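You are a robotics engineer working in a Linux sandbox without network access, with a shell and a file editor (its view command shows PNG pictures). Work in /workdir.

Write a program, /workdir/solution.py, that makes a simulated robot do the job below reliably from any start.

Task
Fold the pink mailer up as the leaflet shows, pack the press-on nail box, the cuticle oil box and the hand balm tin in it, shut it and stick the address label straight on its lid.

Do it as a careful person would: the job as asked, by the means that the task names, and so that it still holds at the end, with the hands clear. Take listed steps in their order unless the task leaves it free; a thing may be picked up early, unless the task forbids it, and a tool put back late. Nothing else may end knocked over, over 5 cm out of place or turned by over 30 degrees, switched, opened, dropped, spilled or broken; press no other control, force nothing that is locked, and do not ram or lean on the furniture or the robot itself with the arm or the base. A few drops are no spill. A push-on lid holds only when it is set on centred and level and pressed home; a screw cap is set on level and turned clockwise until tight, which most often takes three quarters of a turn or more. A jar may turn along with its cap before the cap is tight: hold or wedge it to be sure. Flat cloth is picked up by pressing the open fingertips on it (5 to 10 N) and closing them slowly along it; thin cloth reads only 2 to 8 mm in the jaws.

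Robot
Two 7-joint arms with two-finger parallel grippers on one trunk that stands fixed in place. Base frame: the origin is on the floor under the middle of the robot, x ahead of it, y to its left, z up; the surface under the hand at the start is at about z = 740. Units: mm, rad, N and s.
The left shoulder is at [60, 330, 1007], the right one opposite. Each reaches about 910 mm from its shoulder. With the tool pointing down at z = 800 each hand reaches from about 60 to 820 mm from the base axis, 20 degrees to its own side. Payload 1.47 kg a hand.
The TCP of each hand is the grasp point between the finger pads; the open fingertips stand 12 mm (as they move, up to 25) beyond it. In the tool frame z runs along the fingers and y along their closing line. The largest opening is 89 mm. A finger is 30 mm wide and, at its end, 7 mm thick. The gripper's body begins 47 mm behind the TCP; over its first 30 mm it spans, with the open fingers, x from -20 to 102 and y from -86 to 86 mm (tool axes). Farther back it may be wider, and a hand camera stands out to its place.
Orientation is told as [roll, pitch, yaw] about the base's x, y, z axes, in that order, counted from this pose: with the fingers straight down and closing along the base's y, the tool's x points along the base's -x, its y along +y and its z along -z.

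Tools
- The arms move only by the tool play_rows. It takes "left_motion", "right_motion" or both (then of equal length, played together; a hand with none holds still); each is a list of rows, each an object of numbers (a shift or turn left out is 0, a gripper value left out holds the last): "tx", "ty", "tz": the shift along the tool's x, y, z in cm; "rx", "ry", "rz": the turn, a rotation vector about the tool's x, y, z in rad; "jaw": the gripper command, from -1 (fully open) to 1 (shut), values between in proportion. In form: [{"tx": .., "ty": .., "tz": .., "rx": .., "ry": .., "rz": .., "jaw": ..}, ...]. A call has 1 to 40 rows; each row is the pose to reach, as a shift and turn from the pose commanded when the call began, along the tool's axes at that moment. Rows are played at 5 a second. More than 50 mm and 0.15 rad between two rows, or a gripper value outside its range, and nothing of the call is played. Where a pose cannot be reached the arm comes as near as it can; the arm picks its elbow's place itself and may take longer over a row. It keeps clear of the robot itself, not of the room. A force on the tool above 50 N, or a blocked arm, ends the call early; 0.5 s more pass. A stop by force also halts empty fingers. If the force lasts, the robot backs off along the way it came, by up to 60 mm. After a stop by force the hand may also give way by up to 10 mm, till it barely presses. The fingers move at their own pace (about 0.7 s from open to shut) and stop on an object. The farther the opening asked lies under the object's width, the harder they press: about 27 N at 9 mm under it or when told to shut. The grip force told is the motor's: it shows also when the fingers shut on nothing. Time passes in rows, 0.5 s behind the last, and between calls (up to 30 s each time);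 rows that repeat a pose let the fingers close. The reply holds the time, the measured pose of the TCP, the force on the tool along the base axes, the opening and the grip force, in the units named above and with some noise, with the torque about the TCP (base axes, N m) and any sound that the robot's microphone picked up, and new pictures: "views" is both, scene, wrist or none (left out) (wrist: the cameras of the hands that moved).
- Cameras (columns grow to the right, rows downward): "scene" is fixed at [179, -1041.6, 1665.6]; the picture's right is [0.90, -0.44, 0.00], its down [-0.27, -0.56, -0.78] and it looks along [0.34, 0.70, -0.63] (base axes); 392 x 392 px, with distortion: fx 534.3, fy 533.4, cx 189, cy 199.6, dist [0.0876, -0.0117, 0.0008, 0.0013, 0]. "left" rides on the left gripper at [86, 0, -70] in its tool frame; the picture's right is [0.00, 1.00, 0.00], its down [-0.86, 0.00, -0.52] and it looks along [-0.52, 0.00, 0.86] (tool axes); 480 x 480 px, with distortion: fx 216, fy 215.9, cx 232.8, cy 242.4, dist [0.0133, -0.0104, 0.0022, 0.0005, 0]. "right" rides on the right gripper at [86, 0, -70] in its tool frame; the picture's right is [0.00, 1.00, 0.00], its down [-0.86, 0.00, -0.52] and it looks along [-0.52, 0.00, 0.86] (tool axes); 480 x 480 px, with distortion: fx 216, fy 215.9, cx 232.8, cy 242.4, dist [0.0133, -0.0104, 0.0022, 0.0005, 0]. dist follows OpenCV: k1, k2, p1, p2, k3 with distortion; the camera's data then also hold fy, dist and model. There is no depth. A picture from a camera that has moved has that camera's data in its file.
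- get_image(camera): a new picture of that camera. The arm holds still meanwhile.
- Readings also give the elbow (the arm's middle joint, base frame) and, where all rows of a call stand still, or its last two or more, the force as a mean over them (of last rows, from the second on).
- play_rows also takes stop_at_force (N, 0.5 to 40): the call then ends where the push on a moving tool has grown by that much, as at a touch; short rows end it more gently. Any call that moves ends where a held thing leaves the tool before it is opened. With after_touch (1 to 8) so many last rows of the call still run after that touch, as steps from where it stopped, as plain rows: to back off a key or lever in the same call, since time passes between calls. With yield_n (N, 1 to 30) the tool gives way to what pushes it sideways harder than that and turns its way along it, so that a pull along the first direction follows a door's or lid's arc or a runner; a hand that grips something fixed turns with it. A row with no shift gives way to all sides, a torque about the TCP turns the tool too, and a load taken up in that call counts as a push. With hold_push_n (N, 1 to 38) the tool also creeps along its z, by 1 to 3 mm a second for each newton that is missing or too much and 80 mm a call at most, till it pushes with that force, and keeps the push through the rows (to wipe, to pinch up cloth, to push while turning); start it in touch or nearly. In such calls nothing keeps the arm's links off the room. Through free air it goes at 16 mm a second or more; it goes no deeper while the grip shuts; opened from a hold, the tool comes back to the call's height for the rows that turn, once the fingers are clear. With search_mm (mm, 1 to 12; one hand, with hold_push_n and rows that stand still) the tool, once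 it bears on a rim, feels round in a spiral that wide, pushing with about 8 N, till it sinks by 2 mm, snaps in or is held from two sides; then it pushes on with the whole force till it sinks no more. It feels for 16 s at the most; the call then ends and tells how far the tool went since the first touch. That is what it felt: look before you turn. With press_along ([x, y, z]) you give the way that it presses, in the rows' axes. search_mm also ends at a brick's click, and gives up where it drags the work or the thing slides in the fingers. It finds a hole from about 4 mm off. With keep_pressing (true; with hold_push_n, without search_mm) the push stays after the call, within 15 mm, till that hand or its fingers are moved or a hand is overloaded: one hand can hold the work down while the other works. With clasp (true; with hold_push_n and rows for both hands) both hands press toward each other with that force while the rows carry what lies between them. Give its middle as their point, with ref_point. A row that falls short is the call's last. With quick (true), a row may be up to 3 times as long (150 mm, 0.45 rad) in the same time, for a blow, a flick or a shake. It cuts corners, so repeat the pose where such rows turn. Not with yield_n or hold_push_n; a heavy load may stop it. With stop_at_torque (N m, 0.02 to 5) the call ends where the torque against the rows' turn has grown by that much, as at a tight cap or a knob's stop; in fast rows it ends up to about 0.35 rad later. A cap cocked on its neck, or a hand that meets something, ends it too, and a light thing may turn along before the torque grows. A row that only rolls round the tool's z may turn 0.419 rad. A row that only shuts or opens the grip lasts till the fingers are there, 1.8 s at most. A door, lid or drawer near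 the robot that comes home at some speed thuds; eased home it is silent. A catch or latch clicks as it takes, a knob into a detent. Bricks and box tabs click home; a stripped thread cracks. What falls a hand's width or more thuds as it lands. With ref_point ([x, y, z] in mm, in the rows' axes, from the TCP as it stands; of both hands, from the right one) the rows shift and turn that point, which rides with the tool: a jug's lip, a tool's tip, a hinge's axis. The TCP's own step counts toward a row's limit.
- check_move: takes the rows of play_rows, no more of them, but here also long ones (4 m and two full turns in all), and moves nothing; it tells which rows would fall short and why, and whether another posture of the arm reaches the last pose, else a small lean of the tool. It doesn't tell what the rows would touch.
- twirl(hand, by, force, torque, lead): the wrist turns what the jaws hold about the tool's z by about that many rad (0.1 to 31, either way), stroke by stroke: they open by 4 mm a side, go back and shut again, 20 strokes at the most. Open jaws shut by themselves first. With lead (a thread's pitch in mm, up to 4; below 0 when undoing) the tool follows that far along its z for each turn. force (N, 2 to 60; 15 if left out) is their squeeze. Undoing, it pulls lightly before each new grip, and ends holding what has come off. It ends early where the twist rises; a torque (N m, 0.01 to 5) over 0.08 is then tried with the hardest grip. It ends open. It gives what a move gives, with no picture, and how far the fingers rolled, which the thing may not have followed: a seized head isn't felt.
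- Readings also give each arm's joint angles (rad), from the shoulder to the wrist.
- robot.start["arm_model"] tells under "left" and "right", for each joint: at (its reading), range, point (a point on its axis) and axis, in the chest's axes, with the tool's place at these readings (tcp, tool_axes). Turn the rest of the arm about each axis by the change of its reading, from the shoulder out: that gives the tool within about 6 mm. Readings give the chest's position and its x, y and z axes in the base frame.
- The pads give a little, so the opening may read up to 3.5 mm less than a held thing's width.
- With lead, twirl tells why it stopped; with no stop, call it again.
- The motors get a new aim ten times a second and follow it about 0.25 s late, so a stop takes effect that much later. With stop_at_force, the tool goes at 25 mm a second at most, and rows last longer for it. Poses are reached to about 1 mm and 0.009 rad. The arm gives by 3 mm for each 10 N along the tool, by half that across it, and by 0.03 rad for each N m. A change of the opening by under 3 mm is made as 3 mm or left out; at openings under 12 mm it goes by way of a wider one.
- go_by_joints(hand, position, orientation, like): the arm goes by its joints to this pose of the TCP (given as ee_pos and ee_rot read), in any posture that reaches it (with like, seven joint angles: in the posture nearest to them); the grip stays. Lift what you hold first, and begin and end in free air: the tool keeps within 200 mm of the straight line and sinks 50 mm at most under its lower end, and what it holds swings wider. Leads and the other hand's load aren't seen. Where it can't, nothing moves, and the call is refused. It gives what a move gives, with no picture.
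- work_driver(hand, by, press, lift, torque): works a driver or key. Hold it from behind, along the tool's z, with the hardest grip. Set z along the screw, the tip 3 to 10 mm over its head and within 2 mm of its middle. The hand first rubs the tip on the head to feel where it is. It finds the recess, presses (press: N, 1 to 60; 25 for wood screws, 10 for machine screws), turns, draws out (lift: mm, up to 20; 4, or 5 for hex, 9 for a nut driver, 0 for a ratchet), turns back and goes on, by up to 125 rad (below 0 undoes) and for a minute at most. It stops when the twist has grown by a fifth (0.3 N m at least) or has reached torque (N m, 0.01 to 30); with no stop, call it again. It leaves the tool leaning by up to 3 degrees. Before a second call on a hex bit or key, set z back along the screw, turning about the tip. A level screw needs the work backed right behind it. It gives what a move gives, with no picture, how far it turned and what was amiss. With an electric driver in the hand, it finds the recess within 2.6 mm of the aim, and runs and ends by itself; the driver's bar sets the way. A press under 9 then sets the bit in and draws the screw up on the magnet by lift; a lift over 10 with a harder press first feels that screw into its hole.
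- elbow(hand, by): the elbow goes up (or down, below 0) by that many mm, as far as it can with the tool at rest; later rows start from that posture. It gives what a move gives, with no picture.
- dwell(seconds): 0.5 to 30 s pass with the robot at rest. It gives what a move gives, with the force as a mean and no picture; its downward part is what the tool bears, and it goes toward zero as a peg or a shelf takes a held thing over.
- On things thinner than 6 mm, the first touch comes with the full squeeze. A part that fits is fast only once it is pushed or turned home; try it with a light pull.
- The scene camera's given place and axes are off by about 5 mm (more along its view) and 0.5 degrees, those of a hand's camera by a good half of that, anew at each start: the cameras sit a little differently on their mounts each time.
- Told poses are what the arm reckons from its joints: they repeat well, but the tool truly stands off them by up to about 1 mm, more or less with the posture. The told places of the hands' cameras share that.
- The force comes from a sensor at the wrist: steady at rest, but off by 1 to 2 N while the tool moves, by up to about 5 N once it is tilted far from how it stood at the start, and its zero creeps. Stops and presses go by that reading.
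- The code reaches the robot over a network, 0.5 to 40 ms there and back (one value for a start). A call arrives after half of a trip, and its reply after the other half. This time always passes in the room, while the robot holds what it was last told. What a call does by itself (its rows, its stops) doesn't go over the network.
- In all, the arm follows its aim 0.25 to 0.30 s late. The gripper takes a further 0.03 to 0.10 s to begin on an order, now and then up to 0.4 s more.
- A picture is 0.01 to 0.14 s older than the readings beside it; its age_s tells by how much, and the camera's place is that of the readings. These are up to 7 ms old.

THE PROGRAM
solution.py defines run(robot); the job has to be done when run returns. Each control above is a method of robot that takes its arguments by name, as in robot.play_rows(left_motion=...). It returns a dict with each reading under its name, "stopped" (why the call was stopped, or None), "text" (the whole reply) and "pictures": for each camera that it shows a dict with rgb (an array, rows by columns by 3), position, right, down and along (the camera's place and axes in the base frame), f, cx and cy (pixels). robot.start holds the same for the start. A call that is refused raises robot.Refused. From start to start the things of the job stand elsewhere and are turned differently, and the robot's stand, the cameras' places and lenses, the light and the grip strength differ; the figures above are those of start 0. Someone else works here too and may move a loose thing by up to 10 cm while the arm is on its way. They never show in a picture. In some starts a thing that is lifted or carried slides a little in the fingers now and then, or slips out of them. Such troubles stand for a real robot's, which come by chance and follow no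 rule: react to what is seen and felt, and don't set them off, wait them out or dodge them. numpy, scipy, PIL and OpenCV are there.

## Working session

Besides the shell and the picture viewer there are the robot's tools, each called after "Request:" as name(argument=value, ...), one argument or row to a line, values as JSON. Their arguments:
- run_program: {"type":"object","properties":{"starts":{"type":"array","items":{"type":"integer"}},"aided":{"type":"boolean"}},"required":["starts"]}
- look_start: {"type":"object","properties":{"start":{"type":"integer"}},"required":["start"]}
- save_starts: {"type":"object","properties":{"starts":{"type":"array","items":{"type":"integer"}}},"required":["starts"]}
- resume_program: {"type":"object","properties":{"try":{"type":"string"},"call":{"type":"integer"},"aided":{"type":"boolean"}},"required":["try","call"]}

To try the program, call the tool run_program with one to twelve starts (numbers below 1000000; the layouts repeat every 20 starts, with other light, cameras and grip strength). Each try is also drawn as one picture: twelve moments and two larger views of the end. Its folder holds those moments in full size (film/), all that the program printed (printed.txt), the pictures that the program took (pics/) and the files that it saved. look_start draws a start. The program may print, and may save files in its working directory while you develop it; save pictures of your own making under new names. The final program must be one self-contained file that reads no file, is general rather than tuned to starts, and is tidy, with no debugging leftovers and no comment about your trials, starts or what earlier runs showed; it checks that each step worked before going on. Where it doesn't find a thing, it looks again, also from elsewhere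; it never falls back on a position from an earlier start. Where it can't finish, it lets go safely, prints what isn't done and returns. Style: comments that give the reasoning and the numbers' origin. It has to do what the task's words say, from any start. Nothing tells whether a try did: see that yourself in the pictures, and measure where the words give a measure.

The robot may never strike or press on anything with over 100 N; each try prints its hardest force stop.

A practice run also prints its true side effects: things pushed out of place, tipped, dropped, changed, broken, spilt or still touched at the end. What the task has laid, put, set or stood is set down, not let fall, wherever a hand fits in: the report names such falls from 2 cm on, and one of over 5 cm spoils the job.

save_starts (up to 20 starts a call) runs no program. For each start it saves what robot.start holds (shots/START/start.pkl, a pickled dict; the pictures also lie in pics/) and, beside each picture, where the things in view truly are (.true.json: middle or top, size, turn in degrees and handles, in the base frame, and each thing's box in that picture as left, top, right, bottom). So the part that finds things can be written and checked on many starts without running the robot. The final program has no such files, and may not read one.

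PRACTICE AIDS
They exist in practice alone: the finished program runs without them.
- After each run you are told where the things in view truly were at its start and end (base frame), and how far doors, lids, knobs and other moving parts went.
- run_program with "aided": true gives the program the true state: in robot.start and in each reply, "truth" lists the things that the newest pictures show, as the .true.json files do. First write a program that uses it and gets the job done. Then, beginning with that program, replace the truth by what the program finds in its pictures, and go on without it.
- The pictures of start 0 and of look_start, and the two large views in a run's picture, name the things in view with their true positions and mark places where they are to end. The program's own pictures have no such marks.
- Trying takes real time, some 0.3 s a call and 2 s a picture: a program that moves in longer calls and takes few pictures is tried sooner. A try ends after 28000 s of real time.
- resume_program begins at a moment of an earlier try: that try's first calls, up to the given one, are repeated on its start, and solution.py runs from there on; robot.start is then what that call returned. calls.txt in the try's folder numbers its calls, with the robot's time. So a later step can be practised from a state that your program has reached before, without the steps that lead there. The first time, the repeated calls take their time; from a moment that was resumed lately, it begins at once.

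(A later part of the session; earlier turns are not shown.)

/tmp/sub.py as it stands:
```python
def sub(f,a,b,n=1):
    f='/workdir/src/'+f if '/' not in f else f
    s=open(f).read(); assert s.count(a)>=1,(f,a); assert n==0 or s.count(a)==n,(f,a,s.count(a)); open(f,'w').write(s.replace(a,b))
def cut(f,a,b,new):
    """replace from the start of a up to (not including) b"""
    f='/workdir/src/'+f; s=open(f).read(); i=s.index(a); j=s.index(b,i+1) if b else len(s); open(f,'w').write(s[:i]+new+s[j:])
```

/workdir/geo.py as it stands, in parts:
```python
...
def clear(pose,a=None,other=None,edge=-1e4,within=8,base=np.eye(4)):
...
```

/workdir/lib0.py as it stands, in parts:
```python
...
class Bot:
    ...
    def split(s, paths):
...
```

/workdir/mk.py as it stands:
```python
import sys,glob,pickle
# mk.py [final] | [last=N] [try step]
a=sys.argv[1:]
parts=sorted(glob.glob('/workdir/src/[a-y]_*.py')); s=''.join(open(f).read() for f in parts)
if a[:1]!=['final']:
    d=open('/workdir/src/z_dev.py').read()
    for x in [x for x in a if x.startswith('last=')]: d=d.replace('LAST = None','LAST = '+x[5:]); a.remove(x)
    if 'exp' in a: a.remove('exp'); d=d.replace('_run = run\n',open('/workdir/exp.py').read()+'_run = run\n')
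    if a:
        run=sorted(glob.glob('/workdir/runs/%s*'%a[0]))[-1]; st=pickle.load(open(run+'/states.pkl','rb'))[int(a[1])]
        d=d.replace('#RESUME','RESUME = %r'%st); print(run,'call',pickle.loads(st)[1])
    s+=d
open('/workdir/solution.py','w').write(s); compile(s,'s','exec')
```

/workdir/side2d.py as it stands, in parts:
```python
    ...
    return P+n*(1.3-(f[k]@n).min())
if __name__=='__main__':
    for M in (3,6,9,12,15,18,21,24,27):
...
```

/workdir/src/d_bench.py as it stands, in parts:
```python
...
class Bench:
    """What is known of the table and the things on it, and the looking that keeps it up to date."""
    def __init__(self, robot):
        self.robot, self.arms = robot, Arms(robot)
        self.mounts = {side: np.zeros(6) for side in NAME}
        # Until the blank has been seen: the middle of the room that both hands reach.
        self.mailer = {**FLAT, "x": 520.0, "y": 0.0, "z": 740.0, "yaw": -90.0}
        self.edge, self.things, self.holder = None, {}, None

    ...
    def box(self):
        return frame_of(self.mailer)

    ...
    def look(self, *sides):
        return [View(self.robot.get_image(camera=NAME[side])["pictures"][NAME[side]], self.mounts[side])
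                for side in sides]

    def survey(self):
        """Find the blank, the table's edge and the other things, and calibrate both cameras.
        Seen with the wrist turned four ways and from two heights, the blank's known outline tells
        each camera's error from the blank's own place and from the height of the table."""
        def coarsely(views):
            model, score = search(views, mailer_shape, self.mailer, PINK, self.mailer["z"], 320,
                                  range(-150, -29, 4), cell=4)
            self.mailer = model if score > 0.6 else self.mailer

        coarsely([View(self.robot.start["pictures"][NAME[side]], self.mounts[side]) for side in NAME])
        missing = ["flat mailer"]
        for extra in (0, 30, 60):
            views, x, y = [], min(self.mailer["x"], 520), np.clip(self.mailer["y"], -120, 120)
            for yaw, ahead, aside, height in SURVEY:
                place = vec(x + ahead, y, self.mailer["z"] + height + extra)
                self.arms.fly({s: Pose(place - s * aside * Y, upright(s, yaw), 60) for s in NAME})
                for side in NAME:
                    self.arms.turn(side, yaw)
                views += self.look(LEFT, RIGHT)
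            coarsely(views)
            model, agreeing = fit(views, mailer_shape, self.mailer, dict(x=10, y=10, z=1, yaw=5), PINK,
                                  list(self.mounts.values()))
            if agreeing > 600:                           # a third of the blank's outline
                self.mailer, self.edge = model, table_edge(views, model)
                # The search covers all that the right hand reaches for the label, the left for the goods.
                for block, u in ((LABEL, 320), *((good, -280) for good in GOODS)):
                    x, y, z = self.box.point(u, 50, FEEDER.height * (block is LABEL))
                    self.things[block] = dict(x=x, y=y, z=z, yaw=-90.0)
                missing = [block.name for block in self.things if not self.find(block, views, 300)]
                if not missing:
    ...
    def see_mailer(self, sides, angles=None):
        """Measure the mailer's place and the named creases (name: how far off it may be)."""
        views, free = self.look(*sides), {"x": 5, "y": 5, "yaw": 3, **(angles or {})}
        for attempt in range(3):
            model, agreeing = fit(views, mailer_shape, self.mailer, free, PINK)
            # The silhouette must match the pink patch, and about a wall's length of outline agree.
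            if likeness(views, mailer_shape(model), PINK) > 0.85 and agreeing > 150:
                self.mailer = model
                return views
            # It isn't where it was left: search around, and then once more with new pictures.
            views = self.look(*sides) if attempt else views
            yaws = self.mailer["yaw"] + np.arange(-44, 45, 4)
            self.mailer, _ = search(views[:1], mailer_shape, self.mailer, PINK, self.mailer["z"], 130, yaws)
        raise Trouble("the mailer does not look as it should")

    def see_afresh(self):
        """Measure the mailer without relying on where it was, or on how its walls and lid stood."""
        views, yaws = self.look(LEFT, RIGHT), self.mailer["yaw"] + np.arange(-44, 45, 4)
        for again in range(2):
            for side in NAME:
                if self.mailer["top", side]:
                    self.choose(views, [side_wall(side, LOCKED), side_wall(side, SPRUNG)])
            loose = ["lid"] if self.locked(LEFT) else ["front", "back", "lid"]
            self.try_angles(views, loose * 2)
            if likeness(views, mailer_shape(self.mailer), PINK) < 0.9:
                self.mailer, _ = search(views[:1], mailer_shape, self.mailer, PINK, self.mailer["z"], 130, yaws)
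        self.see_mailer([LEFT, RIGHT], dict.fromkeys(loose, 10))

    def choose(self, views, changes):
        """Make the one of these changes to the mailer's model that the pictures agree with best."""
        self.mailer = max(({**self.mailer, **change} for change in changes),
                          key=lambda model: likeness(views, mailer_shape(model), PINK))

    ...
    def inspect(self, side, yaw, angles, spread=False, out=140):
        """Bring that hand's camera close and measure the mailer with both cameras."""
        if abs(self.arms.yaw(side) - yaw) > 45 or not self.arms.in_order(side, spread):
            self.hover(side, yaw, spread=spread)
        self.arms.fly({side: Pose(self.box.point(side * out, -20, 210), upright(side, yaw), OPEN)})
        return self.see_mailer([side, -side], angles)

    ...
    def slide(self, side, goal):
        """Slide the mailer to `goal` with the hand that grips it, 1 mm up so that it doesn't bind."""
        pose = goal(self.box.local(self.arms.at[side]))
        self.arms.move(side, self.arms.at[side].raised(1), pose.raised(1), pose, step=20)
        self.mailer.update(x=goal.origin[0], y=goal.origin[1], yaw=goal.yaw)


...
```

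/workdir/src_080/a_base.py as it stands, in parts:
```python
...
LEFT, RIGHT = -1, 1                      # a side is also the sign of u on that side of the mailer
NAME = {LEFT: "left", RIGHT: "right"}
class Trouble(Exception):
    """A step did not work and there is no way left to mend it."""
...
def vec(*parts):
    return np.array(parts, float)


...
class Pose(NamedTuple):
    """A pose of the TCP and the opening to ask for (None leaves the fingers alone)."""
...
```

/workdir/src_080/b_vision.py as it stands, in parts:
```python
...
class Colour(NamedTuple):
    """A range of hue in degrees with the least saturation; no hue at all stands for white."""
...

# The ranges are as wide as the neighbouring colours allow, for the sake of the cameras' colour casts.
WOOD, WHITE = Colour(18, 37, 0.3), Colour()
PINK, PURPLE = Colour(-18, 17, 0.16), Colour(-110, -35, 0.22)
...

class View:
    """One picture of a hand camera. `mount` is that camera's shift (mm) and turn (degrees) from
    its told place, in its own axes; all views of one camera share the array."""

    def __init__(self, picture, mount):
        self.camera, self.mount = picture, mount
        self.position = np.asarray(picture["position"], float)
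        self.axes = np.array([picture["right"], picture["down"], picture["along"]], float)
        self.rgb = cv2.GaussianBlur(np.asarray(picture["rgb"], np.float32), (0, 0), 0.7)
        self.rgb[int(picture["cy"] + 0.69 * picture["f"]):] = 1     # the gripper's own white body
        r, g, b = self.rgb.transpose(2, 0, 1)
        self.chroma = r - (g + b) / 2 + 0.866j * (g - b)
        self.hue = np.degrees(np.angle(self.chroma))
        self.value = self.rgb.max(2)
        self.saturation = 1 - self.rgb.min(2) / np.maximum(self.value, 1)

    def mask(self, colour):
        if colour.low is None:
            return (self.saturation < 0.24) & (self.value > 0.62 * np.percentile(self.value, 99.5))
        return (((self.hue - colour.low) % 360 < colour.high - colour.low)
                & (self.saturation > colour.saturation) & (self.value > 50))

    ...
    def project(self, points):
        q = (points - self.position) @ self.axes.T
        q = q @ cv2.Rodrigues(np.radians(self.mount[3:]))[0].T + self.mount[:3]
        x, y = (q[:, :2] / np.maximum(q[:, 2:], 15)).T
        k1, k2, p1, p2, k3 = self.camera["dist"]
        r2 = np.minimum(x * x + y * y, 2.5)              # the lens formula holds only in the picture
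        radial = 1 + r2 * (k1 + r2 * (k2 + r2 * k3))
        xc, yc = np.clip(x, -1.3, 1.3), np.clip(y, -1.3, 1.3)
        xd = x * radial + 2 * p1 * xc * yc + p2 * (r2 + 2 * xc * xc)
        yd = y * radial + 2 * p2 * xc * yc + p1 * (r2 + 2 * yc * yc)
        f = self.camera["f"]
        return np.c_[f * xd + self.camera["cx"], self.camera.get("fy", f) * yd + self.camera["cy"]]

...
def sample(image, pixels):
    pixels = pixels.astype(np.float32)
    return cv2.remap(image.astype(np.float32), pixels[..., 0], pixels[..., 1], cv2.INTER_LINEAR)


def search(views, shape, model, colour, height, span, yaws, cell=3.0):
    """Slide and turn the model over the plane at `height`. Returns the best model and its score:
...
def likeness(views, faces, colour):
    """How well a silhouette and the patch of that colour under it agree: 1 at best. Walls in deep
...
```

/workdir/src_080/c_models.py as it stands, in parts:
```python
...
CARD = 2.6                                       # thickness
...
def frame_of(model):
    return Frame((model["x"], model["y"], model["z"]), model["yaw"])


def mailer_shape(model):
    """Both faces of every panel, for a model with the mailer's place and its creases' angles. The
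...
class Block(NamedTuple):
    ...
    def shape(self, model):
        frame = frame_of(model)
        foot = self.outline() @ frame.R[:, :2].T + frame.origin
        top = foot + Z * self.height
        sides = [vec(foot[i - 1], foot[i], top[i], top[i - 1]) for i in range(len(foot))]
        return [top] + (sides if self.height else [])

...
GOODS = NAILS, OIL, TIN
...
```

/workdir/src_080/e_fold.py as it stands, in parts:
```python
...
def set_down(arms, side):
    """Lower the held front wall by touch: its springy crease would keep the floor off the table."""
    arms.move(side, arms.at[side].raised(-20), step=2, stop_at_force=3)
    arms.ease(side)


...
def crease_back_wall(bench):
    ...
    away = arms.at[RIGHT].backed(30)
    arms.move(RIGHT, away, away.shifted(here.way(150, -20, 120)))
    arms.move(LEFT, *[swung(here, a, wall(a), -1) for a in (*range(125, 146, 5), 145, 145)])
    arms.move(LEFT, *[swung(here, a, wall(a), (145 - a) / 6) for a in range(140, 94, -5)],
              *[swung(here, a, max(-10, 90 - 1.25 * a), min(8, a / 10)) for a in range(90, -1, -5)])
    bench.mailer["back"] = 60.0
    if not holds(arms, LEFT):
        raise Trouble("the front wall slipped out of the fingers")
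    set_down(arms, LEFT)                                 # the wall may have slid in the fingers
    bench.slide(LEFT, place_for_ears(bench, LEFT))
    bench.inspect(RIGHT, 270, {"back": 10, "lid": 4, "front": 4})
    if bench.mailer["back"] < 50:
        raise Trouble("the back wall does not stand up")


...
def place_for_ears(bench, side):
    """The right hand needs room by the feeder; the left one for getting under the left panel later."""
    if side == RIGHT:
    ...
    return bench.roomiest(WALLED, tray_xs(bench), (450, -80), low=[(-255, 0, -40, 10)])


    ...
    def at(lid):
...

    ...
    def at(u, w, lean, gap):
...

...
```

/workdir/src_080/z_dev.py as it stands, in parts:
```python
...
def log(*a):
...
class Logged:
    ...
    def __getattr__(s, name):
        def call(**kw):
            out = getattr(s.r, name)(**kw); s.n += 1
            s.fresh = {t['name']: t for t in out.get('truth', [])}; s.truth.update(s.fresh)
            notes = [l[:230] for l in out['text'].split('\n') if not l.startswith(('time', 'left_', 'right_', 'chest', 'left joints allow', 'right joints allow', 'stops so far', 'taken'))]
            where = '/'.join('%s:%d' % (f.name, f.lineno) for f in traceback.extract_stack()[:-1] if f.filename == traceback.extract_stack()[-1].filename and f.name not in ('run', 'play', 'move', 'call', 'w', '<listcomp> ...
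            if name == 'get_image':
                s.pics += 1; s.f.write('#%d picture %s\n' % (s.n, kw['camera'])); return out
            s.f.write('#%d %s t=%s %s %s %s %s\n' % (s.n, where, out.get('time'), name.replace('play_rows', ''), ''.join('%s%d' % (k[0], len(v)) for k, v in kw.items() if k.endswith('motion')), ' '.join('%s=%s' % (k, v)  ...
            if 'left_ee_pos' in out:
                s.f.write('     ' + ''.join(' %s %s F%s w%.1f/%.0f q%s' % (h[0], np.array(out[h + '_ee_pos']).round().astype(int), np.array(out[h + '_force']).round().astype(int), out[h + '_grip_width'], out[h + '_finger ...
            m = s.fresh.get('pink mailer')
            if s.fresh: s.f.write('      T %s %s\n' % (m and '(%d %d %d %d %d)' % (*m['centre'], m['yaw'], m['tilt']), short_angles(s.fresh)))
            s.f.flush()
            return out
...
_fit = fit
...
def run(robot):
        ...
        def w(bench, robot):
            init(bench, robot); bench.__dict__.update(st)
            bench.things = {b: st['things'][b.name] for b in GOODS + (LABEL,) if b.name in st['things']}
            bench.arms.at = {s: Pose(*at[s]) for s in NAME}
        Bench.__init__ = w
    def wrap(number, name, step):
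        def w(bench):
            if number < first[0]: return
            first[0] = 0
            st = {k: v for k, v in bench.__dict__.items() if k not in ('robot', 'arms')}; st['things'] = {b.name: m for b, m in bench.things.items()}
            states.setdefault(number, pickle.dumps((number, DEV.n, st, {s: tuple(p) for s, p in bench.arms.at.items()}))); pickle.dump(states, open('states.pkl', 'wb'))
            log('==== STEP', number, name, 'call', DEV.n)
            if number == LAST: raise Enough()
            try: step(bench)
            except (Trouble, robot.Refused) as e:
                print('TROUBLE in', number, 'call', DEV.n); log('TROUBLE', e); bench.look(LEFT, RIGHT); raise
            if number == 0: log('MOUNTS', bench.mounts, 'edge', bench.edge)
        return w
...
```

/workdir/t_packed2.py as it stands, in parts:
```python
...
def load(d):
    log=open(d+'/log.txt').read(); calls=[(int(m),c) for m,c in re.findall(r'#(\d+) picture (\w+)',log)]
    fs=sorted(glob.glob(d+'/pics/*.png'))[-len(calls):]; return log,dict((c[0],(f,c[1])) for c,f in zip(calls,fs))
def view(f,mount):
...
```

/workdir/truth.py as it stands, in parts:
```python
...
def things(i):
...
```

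View /workdir/v/a.png

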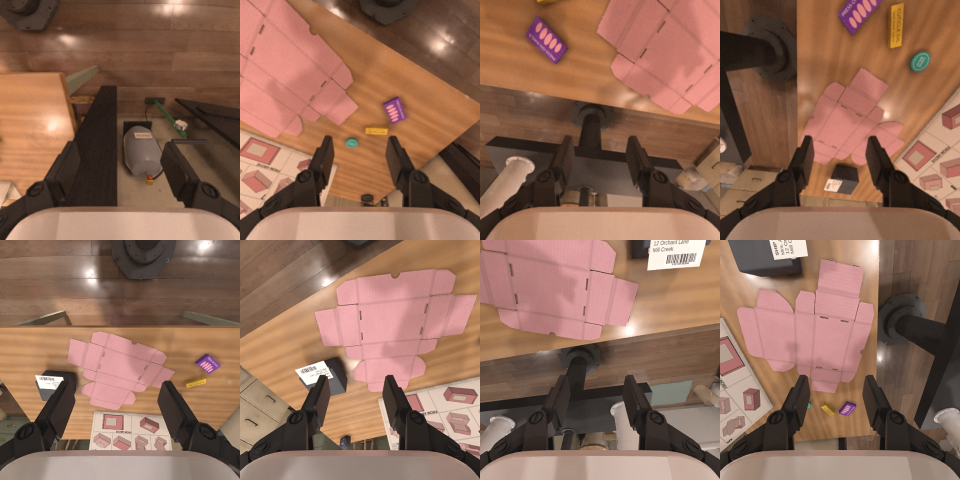

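```bash
cd /workdir && python3 - <<'EOF'
import cv2,numpy as np,glob,json
d='/workdir/runs/080_start130/pics/'
fs=[d+n+'.png' for n in ('073_right','074_left','087_left','088_right')]
for f in fs: print(np.round(json.load(open(f[:-4]+'.json'))['position']))
ims=[cv2.resize(cv2.imread(f),(330,330),interpolation=cv2.INTER_AREA) for f in fs]
cv2.imwrite('v/a.png',np.hstack(ims))
EOF
```

```text
[ 476. -326. 1021.]
[425.  42. 819.]
[ 293. -199. 1002.]
[ 687. -267. 1057.]
```

View /workdir/v/a.png

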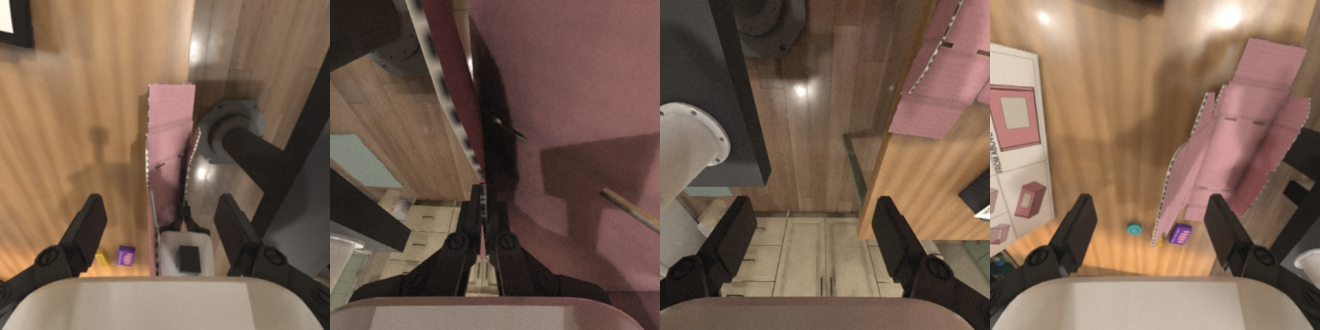

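```bash
cd /workdir && cat > /tmp/e5.py <<'EOF'
exec(open('/tmp/sub.py').read())
sub('e_fold.py','''    set_down(arms, LEFT)                                 # the wall may have slid in the fingers
    bench.slide(LEFT, place_for_ears(bench, LEFT))
''','''    bench.slide(LEFT, place_for_ears(bench, LEFT))
    set_down(arms, LEFT)                                 # the wall may have slid in the fingers
''')
sub('d_bench.py','''        views, free = self.look(*sides), {"x": 5, "y": 5, "yaw": 3, **(angles or {})}
        for attempt in range(3):
            model, agreeing = fit(views, mailer_shape, self.mailer, free, PINK)
''','''        views, model = self.look(*sides), self.mailer
        for attempt in range(3):
            model, agreeing = fit(views, mailer_shape, model, {"x": 5, "y": 5, "yaw": 3, **(angles or {})}, PINK)
''')
sub('d_bench.py','''            yaws = self.mailer["yaw"] + np.arange(-44, 45, 4)
            self.mailer, _ = search(views[:1], mailer_shape, self.mailer, PINK, self.mailer["z"], 130, yaws)
        raise Trouble("the mailer does not look as it should")
''','''            model = self.shoved(views[0])
        raise Trouble("the mailer does not look as it should")

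    def shoved(self, view):
        """The mailer's likeliest place if it has been pushed, by somewhat over 10 cm at the most."""
        yaws = self.mailer["yaw"] + np.arange(-44, 45, 4)
        return search([view], mailer_shape, self.mailer, PINK, self.mailer["z"], 130, yaws)[0]
''')
sub('d_bench.py','''        views, yaws = self.look(LEFT, RIGHT), self.mailer["yaw"] + np.arange(-44, 45, 4)
''','''        views = self.look(LEFT, RIGHT)
''')
sub('d_bench.py','''            if likeness(views, mailer_shape(self.mailer), PINK) < 0.9:
                self.mailer, _ = search(views[:1], mailer_shape, self.mailer, PINK, self.mailer["z"], 130, yaws)
''','''            self.choose(views, [self.mailer, *map(self.shoved, views)])
''')
# white balance
cut('b_vision.py','class View:','        r, g, b = self.rgb','''class Camera:
    """What is learnt of a hand camera: its `mount`, which is its shift (mm) and turn (degrees) from
    the told place in its own axes, and the `gains` for red, green and blue that undo its colour cast."""

    def __init__(self):
        self.mount, self.gains = np.zeros(6), np.ones(3)

    def balance(self, views):
        """Set the gains so that the table, which fills most of these views, has its true colour."""
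        wood = np.vstack([view.rgb[view.mask(WOOD_IN_ANY_LIGHT)] for view in views])
        if len(wood):
            self.gains = self.gains * WOOD_RGB / np.median(wood / wood[:, 1:2], 0)


class View:
    """One picture of a hand camera."""

    def __init__(self, picture, camera):
        self.picture, self.mount = picture, camera.mount
        self.position = np.asarray(picture["position"], float)
        self.axes = np.array([picture["right"], picture["down"], picture["along"]], float)
        rgb = np.minimum(picture["rgb"] * camera.gains, 255 * camera.gains.min())      # glare stays white
        self.rgb = cv2.GaussianBlur(rgb.astype(np.float32), (0, 0), 0.7)
        self.rgb[int(picture["cy"] + 0.69 * picture["f"]):] = 1     # the gripper's own white body
''')
sub('b_vision.py','self.camera[','self.picture[',0)
sub('b_vision.py','self.camera.get','self.picture.get')
sub('b_vision.py','''# The ranges are as wide as the neighbouring colours allow, for the sake of the cameras' colour casts.
''','''# Each range lies round the thing's own hue and is as wide as the neighbouring colours allow.
WOOD_RGB, WOOD_IN_ANY_LIGHT = vec(1.325, 1, 0.72), Colour(14, 42, 0.25)
''')
sub('d_bench.py','self.mounts = {side: np.zeros(6) for side in NAME}','self.cameras = {side: Camera() for side in NAME}')
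sub('d_bench.py','''["pictures"][NAME[side]], self.mounts[side])
                for side in sides]''','''["pictures"][NAME[side]], self.cameras[side])
                for side in sides]''')
sub('d_bench.py','["pictures"][NAME[side]], self.mounts[side]) for side in NAME])','["pictures"][NAME[side]], self.cameras[side]) for side in NAME])')
sub('d_bench.py','''            views, x, y = [], min(''','''            pairs, x, y = [], min(''')
sub('d_bench.py','''                views += self.look(LEFT, RIGHT)
            coarsely(views)
''','''                pairs.append(self.look(LEFT, RIGHT))
            views = []
            for camera, its_views in zip(self.cameras.values(), zip(*pairs)):
                camera.balance(its_views)
                views += [View(view.picture, camera) for view in its_views]
            coarsely(views)
''')
sub('d_bench.py','list(self.mounts.values()))','[camera.mount for camera in self.cameras.values()])')
sub('z_dev.py',"log('MOUNTS', bench.mounts, 'edge', bench.edge)","log('MOUNTS', [(c.mount, (c.gains*100).round()) for c in bench.cameras.values()], 'edge', bench.edge)")
sub('z_dev.py',"if k not in ('robot', 'arms')}; ","if k not in ('robot', 'arms')}; st['cameras'] = {s: dict(c.__dict__) for s, c in bench.cameras.items()}; ")
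sub('z_dev.py',"bench.arms.at = {s: Pose(*at[s]) for s in NAME}","bench.arms.at = {s: Pose(*at[s]) for s in NAME}; bench.cameras = {s: Camera() for s in NAME}\n            for s in NAME: bench.cameras[s].__dict__.update(st['cameras'][s])")
EOF
python3 /tmp/e5.py && python3 mk.py && cat > t_survey.py <<'EOF'
# replays the survey on saved pictures
import sys,glob,re,json,pickle,os
src=''.join(open(f).read() for f in sorted(glob.glob('/workdir/src/[a-y]_*.py'))); exec(src)
np.set_printoptions(precision=2,suppress=True,linewidth=170)
def picture(f):
    cam=json.load(open(f[:-4]+'.json')); cam['rgb']=cv2.imread(f)[...,::-1]; return cam
class Null:
    def __getattr__(s,n): return lambda *a,**k: None
class Replay:
    def __init__(s,d):
        s.fs=[f for f in sorted(glob.glob(d+'/pics/*.png')) if not f.split('/')[-1].startswith('000') and 'scene' not in f]
        s.start={'pictures':{n:picture(d+'/pics/000_%s.png'%n) for n in ('left','right')}}; s.n=0
    def get_image(s,camera):
        f=s.fs[s.n]; s.n+=1; assert camera in f and s.n<=10; return {'pictures':{camera:picture(f)}}
Arms=lambda r:Null()
def surveyed(d):
    b=Bench(Replay(d)); b.survey(); return b
if __name__=='__main__':
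    notes=[]; _fit=fit
    def fit(views,shape,model,free,colour,*a,**k):
        m,ag=_fit(views,shape,model,free,colour,*a,**k); notes.append('%4d/%.2f'%(ag,likeness(views,shape(m),colour))); return m,ag
    seen=set()
    for d in sorted(sum([glob.glob('/workdir/runs/%s*'%a.replace('_','_start')) for a in sys.argv[1:]],[])):
        n=int(d.split('start')[1])
        if n in seen: continue
        seen.add(n); notes.clear()
        try: b=surveyed(d)
        except Exception as e: print(n,'FAIL',repr(e),notes); continue
        T={t['name']:t for f in glob.glob('/workdir/shots/%d/pics/*.true.json'%(n%20)) for t in (lambda j:j if isinstance(j,list) else j.get('things',j.get('truth')))(json.load(open(f)))}
        err=[np.hypot(m['x']-T[k]['centre'][0],m['y']-T[k]['centre'][1]) if k in T else -1 for k,m in [('pink mailer',b.mailer)]+[(g.name,m) for g,m in b.things.items()]]
        print('%3d'%n,' '.join(notes),np.round(err,1),'%.0f'%b.edge,*[c.gains[[0,2]] for c in b.cameras.values()])
EOF
export OMP_NUM_THREADS=1; (python3 t_survey.py 073 074 078 > /tmp/s1 2>&1 &  python3 t_survey.py 079_1 080 > /tmp/s2 2>&1; wait); cat /tmp/s2; awk '{for(i=2;i<=6;i++){split($i,a,"/")}} /FAIL/' /tmp/s1; wc -l /tmp/s1
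```

```text
106 1107/0.99  132/0.99  177/1.00  124/0.94   83/0.97 [1.9 1.3 1.4 1.9 2.6] 380 [0.95 1.07] [1.01 0.95]
109 1113/0.99  140/0.99  172/1.00  138/0.94   81/0.98 [0.8 1.1 1.7 2.  2.3] 380 [1.   1.07] [1.02 0.98]
111 1082/0.99  110/0.98  191/0.99  147/0.95   90/0.93 [0.8 1.1 1.1 0.3 1.9] 381 [1.   1.05] [1.05 0.99]
113  964/0.98  115/0.98  102/0.99   61/0.88   59/0.92 [1.2 1.6 1.1 0.7 4.2] 381 [0.97 1.03] [1.   1.01]
114 1111/0.98   85/0.99  151/1.00   90/0.95   99/0.94 [1.  1.4 1.  0.8 1.5] 381 [1.   1.04] [1.06 0.96]
115 1079/0.99  141/0.99  142/1.00  120/0.95   88/0.97 [2.2 1.8 1.8 2.2 1.4] 380 [0.98 1.06] [0.98 1.  ]
117 1053/0.99  105/0.97  134/1.00  115/0.93   82/0.96 [1.8 2.1 2.3 3.1 2.1] 380 [0.98 1.01] [1.   0.95]
122 1096/0.99  117/0.99  153/1.00  141/0.94   97/0.95 [1.3 1.5 1.5 1.7 1.3] 330 [0.97 1.04] [1.   0.95]
121 1043/0.99  111/0.98  192/1.00   98/0.94   34/0.91 [0.3 0.8 1.8 2.  2.6] 431 [0.87 1.06] [1.01 0.92]
123 1048/0.98  110/0.96  103/1.00   77/0.95   76/0.95 [0.8 0.4 2.5 2.3 1.9] 382 [0.99 1.02] [1.02 0.96]
124 1045/0.98  123/0.98  193/1.00  102/0.93   88/0.94 [1.3 1.3 1.9 2.  1. ] 382 [0.98 1.03] [1.   0.96]
125 1024/0.99   92/0.98  116/1.00   86/0.95   78/0.94 [0.8 1.7 1.8 1.4 1.6] 380 [1.   1.02] [1.02 1.  ]
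127 1135/0.99  123/0.98  116/1.00  106/0.94  100/0.98 [1.  0.1 0.8 1.6 1.7] 331 [0.99 1.07] [1.03 1.  ]
128 1079/0.99  103/0.98  162/1.00  104/0.94  125/0.96 [1.3 2.3 1.  1.6 1.7] 333 [1.   1.08] [1.02 1.02]
130 1061/0.99   93/0.96  163/1.00   70/0.92   67/0.86 [1.4 1.6 2.  1.5 3.6] 430 [1.   1.01] [1.05 0.95]
136 1087/0.99  138/0.99  130/1.00   75/0.94  102/0.98 [0.  0.7 1.9 2.9 1.3] 332 [0.99 1.05] [1.01 0.99]
137 1059/0.99  107/0.98  130/1.00  117/0.94   74/0.98 [1.  0.8 1.8 1.3 2.4] 382 [0.98 1.07] [1.01 1.01]
138 1139/0.99  102/0.98  128/1.00  144/0.95   90/0.96 [0.6 1.  1.  1.1 1.5] 331 [0.96 1.04] [1.01 0.96]
139 1142/0.99  123/0.96  150/0.98   98/0.95  116/0.95 [1.4 1.8 0.7 0.3 0.9] 331 [0.98 1.06] [1.   0.99]
140 1119/0.99  127/0.98  129/1.00  101/0.95   95/0.94 [0.9 0.7 3.3 3.6 3.3] 383 [1.   1.03] [1.01 0.98]
35 /tmp/s1
```

```bash
cd /workdir && cat > t_packed2.py <<'EOF'
from t_survey import *
def load(d):
    log=open(d+'/log.txt').read(); calls=[(int(m),c) for m,c in re.findall(r'#(\d+) picture (\w+)',log)]
    fs=sorted(glob.glob(d+'/pics/*.png'))[-len(calls):]; return log,dict((c[0],(f,c[1])) for c,f in zip(calls,fs))
lo,hi=[],[]
for d in sorted(sum([glob.glob('/workdir/runs/%s_*'%a) for a in sys.argv[1:]],[])):
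    log,pics=load(d); S=pickle.load(open(d+'/states.pkl','rb'))
    if 8 not in S: continue
    st=pickle.loads(S[8])[2]; out=[]; b=surveyed(d)
    for m in list(re.finditer(r'pack_goods:\d+/inspect(:\d+)?/fly',log))[:5]:
        j=m.end(); calls=[int(m) for m in re.findall(r'#(\d+) picture',log[j:])][:2]
        model=dict(st['mailer']); model.update({k:float(v) for k,v in re.findall(r' (\w+)=(-?[\d.]+)',re.search(r'FIT.*?ERR',log[j:]).group(0))})
        v=View(picture(pics[calls[0]][0]),b.cameras[LEFT]); box=frame_of(model)
        for g in GOODS:
            u,w=np.mgrid[-88:89,-56:57].reshape(2,-1)
            P=np.c_[u,w,np.full(len(u),CARD+g.height)]@box.R.T+box.origin
            x=(sample(v.mask(g.colour._replace(saturation=g.colour.saturation/2)),v.project(P)[None])[0]>.5).sum()/(g.length*g.width)
            (lo if x<.125 else hi).append(round(float(x),3))
print(sorted(lo)[-5:],sorted(hi)[:5],len(lo),len(hi))
EOF
export OMP_NUM_THREADS=1; (python3 t_packed2.py 073 074 &  python3 t_packed2.py 078 079; wait)
```

```text
[0.0, 0.0, 0.0, 0.0, 0.0] [0.695, 0.706, 0.708, 0.712, 0.716] 117 108
[0.0, 0.0, 0.0, 0.0, 0.0] [0.428, 0.537, 0.64, 0.652, 0.653] 139 143
```

```bash
cd /workdir && python3 mk.py final && wc -l solution.py && python3 -c "import ast;ast.parse(open('solution.py').read());print('ok')" && ls
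```

```text
1687 solution.py
ok
bw.py
cam.py
crop.py
cum.py
dev.py
dry.py
dry.sh
drysum.py
dv.py
edges.json
edges.py
exp.py
f.sh
geo.py
goods_in.py
jm.py
kin.py
lc.py
lg.sh
lib0.py
m_exp.py
m_exp_full.py
m_fw.py
m_label_exp.py
m_survey.py
mk.py
mont.py
ov.py
pic.py
pics
pr.sh
rolls.py
runs
shots
side2d.py
solution.py
sq.py
src
src_071
src_074
src_078
src_080
start0
sub_helpers.py
t_afresh.py
t_col.py
t_ears.py
t_edge.py
t_packed.py
t_packed2.py
t_survey.py
truth.py
v
x_cal.py
zoom.py
```

Request:
run_program(
  starts=[141,150,147,159,144,148,157,142,146,149,152,155],
)

```text
start 141: the program ran to its end; ended at 547 s after 294 calls; force stops 0; side effects: none; picture: runs/081_start141/film.png
truly, at the start (base frame, mm): pink mailer middle [591.0, -167.0, 741.0], turned -109.0 degrees; press-on nail box middle [573.0, 176.0, 748.0], turned 54.0 degrees; pink mailer inside top [595.0, -168.0, 743.0], turned -109.0 degrees; cuticle oil box middle [668.0, 158.0, 750.0], turned -67.0 degrees; hand balm tin middle [765.0, 102.0, 749.0], turned -95.0 degrees; address label middle [614.0, -435.0, 815.0], turned -96.0 degrees; pink mailer right outer wall middle [549.0, -287.0, 741.0], turned to -0.0 degrees (shut 90.0, open 0.0); pink mailer right front ear middle [469.0, -252.0, 741.0], turned to -0.0 degrees (shut 90.0, open 0.0); pink mailer right wall top middle [538.0, -318.0, 741.0], turned to 0.0 degrees (shut 90.0, open 0.0); pink mailer right inner wall middle [527.0, -349.0, 741.0], turned to 0.0 degrees (shut 90.0, open 0.0); pink mailer right back ear middle [634.0, -310.0, 741.0], turned to 0.0 degrees (shut 90.0, open 0.0); pink mailer front wall middle [508.0, -137.0, 741.0], turned to 0.0 degrees (shut 90.0, open 0.0); pink mailer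 back wall middle [675.0, -196.0, 741.0], turned to -0.0 degrees (shut 90.0, open 0.0); label feeder middle [664.0, -440.0, 777.0], turned -96.0 degrees; pink mailer right lid wing middle [722.0, -328.0, 741.0], turned to 0.0 degrees (shut 90.0, open 0.0); pink mailer left front ear middle [549.0, -23.0, 741.0], turned to -0.0 degrees (shut 90.0, open 0.0)
truly, at the end (base frame, mm): pink mailer middle [497.0, -156.0, 741.0], turned -90.0 degrees; address label middle [498.0, -178.0, 801.0], turned -90.0 degrees; pink mailer right wall top middle [496.0, -251.0, 801.0], turned to 86.5 degrees (shut 90.0, open 0.0); pink mailer left wall top middle [497.0, -61.0, 801.0], turned to 83.9 degrees (shut 90.0, open 0.0); pink mailer right outer wall middle [496.0, -255.0, 771.0], turned to 89.5 degrees (shut 90.0, open 0.0); label feeder middle [664.0, -440.0, 777.0], turned -96.0 degrees; pink mailer left outer wall middle [497.0, -58.0, 771.0], turned to 89.6 degrees (shut 90.0, open 0.0); pink mailer right inner wall middle [496.0, -248.0, 772.0], turned to 92.8 degrees (shut 90.0, open 0.0); pink mailer right lid wing middle [497.0, -238.0, 777.0], turned to 103.2 degrees (shut 90.0, open 0.0); pink mailer left inner wall middle [497.0, -65.0, 772.0], turned to 95.3 degrees (shut 90.0, open 0.0); pink mailer left lid wing middle [497.0, -70.0, 776.0], turned to 92.0 degrees (shut 90.0, open 0.0); pink mailer lid middle [497.0, -156.0, 798.0], turned to 91.5 degrees (shut 90.0, open 0.0); pink mailer front wall middle [437.0, -156.0, 771.0], turned to 89.4 degrees (shut 90.0, open 0.0); pink mailer tuck flap middle [440.0, -156.0, 770.0], turned to 88.0 degrees (shut 90.0, open 0.0); pink mailer back wall middle [555.0, -156.0, 771.0], turned to 90.8 degrees (shut 90.0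, open 0.0)
truly, parts that move: pink mailer right outer wall turns from 90 (shut) to 0 (open) degrees: -0 at the start, -0 to 90.4 on the way, 89.5 at the end; pink mailer right front ear turns from 90 (shut) to 0 (open) degrees: -0 at the start, -0 to 91 on the way, 89.5 at the end; pink mailer right wall top turns from 90 (shut) to 0 (open) degrees: 0 at the start, 0 to 99.4 on the way, 86.5 at the end; pink mailer right inner wall turns from 90 (shut) to 0 (open) degrees: 0 at the start, 0 to 107 on the way, 92.8 at the end; pink mailer right back ear turns from 90 (shut) to 0 (open) degrees: 0 at the start, 0 to 90.8 on the way, 89.5 at the end; pink mailer front wall turns from 90 (shut) to 0 (open) degrees: 0 at the start, -25.2 to 91.3 on the way, 89.4 at the end; pink mailer back wall turns from 90 (shut) to 0 (open) degrees: -0 at the start, -0 to 137.8 on the way, 90.8 at the end; pink mailer right lid wing turns from 90 (shut) to 0 (open) degrees: 0 at the start, -1.3 to 172 on the way, 103.2 at the end

start 150: the program ran to its end; ended at 549 s after 294 calls; force stops 0; side effects: none; picture: runs/081_start150/film.png
truly, at the start (base frame, mm): pink mailer middle [592.0, -117.0, 741.0], turned -112.0 degrees; press-on nail box middle [588.0, 176.0, 748.0], turned -103.0 degrees; pink mailer inside top [596.0, -119.0, 743.0], turned -112.0 degrees; cuticle oil box middle [664.0, 184.0, 750.0], turned -82.0 degrees; hand balm tin middle [737.0, 144.0, 749.0], turned -86.0 degrees; address label middle [656.0, -427.0, 815.0], turned -103.0 degrees; pink mailer left front ear middle [557.0, 28.0, 741.0], turned to -0.0 degrees (shut 90.0, open 0.0); pink mailer right front ear middle [466.0, -197.0, 741.0], turned to -0.0 degrees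 (shut 90.0, open 0.0); pink mailer right wall top middle [532.0, -266.0, 741.0], turned to 0.0 degrees (shut 90.0, open 0.0); pink mailer right outer wall middle [544.0, -236.0, 741.0], turned to -0.0 degrees (shut 90.0, open 0.0); pink mailer right inner wall middle [520.0, -296.0, 741.0], turned to 0.0 degrees (shut 90.0, open 0.0); pink mailer left inner wall middle [664.0, 62.0, 741.0], turned to 0.0 degrees (shut 90.0, open 0.0); pink mailer left wall top middle [652.0, 32.0, 741.0], turned to 0.0 degrees (shut 90.0, open 0.0); pink mailer front wall middle [510.0, -84.0, 741.0], turned to 0.0 degrees (shut 90.0, open 0.0); pink mailer left outer wall middle [640.0, 2.0, 741.0], turned to -0.0 degrees (shut 90.0, open 0.0); pink mailer right back ear middle [627.0, -262.0, 741.0], turned to 0.0 degrees (shut 90.0, open 0.0)
truly, at the end (base frame, mm): pink mailer middle [502.0, -158.0, 741.0], turned -90.0 degrees; address label middle [505.0, -179.0, 800.0], turned -90.0 degrees; pink mailer left wall top middle [502.0, -63.0, 801.0], turned to 88.2 degrees (shut 90.0, open 0.0); pink mailer right wall top middle [502.0, -253.0, 801.0], turned to 87.5 degrees (shut 90.0, open 0.0); pink mailer left outer wall middle [502.0, -59.0, 771.0], turned to 89.5 degrees (shut 90.0, open 0.0); pink mailer right outer wall middle [502.0, -256.0, 771.0], turned to 89.5 degrees (shut 90.0, open 0.0); pink mailer left lid wing middle [502.0, -71.0, 776.0], turned to 91.1 degrees (shut 90.0, open 0.0); pink mailer left inner wall middle [502.0, -66.0, 772.0], turned to 91.1 degrees (shut 90.0, open 0.0); pink mailer right inner wall middle [502.0, -249.0, 772.0], turned to 91.8 degrees (shut 90.0, open 0.0); pink mailer right lid wing middle [503.0, -240.0, 777.0], turned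 to 103.2 degrees (shut 90.0, open 0.0); label feeder middle [706.0, -438.0, 777.0], turned -103.0 degrees; pink mailer lid middle [503.0, -158.0, 798.0], turned to 91.5 degrees (shut 90.0, open 0.0); pink mailer front wall middle [443.0, -158.0, 771.0], turned to 89.4 degrees (shut 90.0, open 0.0); pink mailer tuck flap middle [446.0, -158.0, 770.0], turned to 88.1 degrees (shut 90.0, open 0.0); pink mailer back wall middle [561.0, -158.0, 771.0], turned to 90.8 degrees (shut 90.0, open 0.0)
truly, parts that move: pink mailer left front ear turns from 90 (shut) to 0 (open) degrees: -0 at the start, -0 to 90.1 on the way, 89.5 at the end; pink mailer right front ear turns from 90 (shut) to 0 (open) degrees: -0 at the start, -0 to 91 on the way, 89.5 at the end; pink mailer right wall top turns from 90 (shut) to 0 (open) degrees: 0 at the start, 0 to 98.9 on the way, 87.5 at the end; pink mailer right outer wall turns from 90 (shut) to 0 (open) degrees: -0 at the start, -0 to 90.4 on the way, 89.5 at the end; pink mailer right inner wall turns from 90 (shut) to 0 (open) degrees: 0 at the start, 0 to 99.7 on the way, 91.8 at the end; pink mailer left inner wall turns from 90 (shut) to 0 (open) degrees: 0 at the start, 0 to 100.3 on the way, 91.1 at the end; pink mailer left wall top turns from 90 (shut) to 0 (open) degrees: 0 at the start, 0 to 98.9 on the way, 88.2 at the end; pink mailer front wall turns from 90 (shut) to 0 (open) degrees: 0 at the start, -23.9 to 90.4 on the way, 89.4 at the end

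start 147: the program ran to its end; ended at 543 s after 294 calls; force stops 0; side effects: none; picture: runs/081_start147/film.png
truly, at the start (base frame, mm): pink mailer middle [506.0, 24.0, 741.0], turned -70.0 degrees; press-on nail box middle [443.0, 340.0, 748.0], turned -18.0 degrees; pink mailer inside top [510.0, 26.0, 743.0], turned -70.0 degrees; cuticle oil box middle [549.0, 312.0, 750.0], turned 112.0 degrees; hand balm tin middle [639.0, 301.0, 749.0], turned -82.0 degrees; address label middle [531.0, -294.0, 815.0], turned -85.0 degrees; pink mailer left inner wall middle [439.0, 205.0, 741.0], turned to 0.0 degrees (shut 90.0, open 0.0); pink mailer left wall top middle [450.0, 175.0, 741.0], turned to 0.0 degrees (shut 90.0, open 0.0); pink mailer left outer wall middle [462.0, 144.0, 741.0], turned to -0.0 degrees (shut 90.0, open 0.0); pink mailer left back ear middle [546.0, 168.0, 741.0], turned to 0.0 degrees (shut 90.0, open 0.0); pink mailer right front ear middle [466.0, -120.0, 741.0], turned to -0.0 degrees (shut 90.0, open 0.0); pink mailer front wall middle [423.0, -7.0, 741.0], turned to 0.0 degrees (shut 90.0, open 0.0); pink mailer left front ear middle [382.0, 107.0, 741.0], turned to -0.0 degrees (shut 90.0, open 0.0); pink mailer left lid wing middle [634.0, 187.0, 741.0], turned to 0.0 degrees (shut 90.0, open 0.0); pink mailer right outer wall middle [551.0, -96.0, 741.0], turned to -0.0 degrees (shut 90.0, open 0.0); pink mailer right wall top middle [562.0, -127.0, 741.0], turned to 0.0 degrees (shut 90.0, open 0.0)
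truly, at the end (base frame, mm): pink mailer middle [452.0, -28.0, 741.0], turned -90.0 degrees; address label middle [453.0, -47.0, 800.0], turned -90.0 degrees; label feeder middle [582.0, -290.0, 777.0], turned -85.0 degrees; pink mailer right wall top middle [452.0, -123.0, 801.0], turned to 87.0 degrees (shut 90.0, open 0.0); pink mailer left wall top middle [452.0, 68.0, 801.0], turned to 88.0 degrees (shut 90.0, open 0.0); pink mailer right outer wall middle [452.0, -126.0, 771.0], turned to 89.5 degrees (shut 90.0, open 0.0); pink mailer left outer wall middle [452.0, 71.0, 771.0], turned to 89.5 degrees (shut 90.0, open 0.0); pink mailer right inner wall middle [452.0, -119.0, 772.0], turned to 92.2 degrees (shut 90.0, open 0.0); pink mailer left lid wing middle [452.0, 59.0, 776.0], turned to 91.0 degrees (shut 90.0, open 0.0); pink mailer left inner wall middle [452.0, 64.0, 772.0], turned to 91.3 degrees (shut 90.0, open 0.0); pink mailer right lid wing middle [453.0, -110.0, 777.0], turned to 103.2 degrees (shut 90.0, open 0.0); pink mailer lid middle [453.0, -28.0, 798.0], turned to 91.2 degrees (shut 90.0, open 0.0); pink mailer front wall middle [393.0, -28.0, 771.0], turned to 89.3 degrees (shut 90.0, open 0.0); pink mailer tuck flap middle [396.0, -28.0, 770.0], turned to 88.4 degrees (shut 90.0, open 0.0); pink mailer back wall middle [511.0, -28.0, 771.0], turned to 91.1 degrees (shut 90.0, open 0.0)
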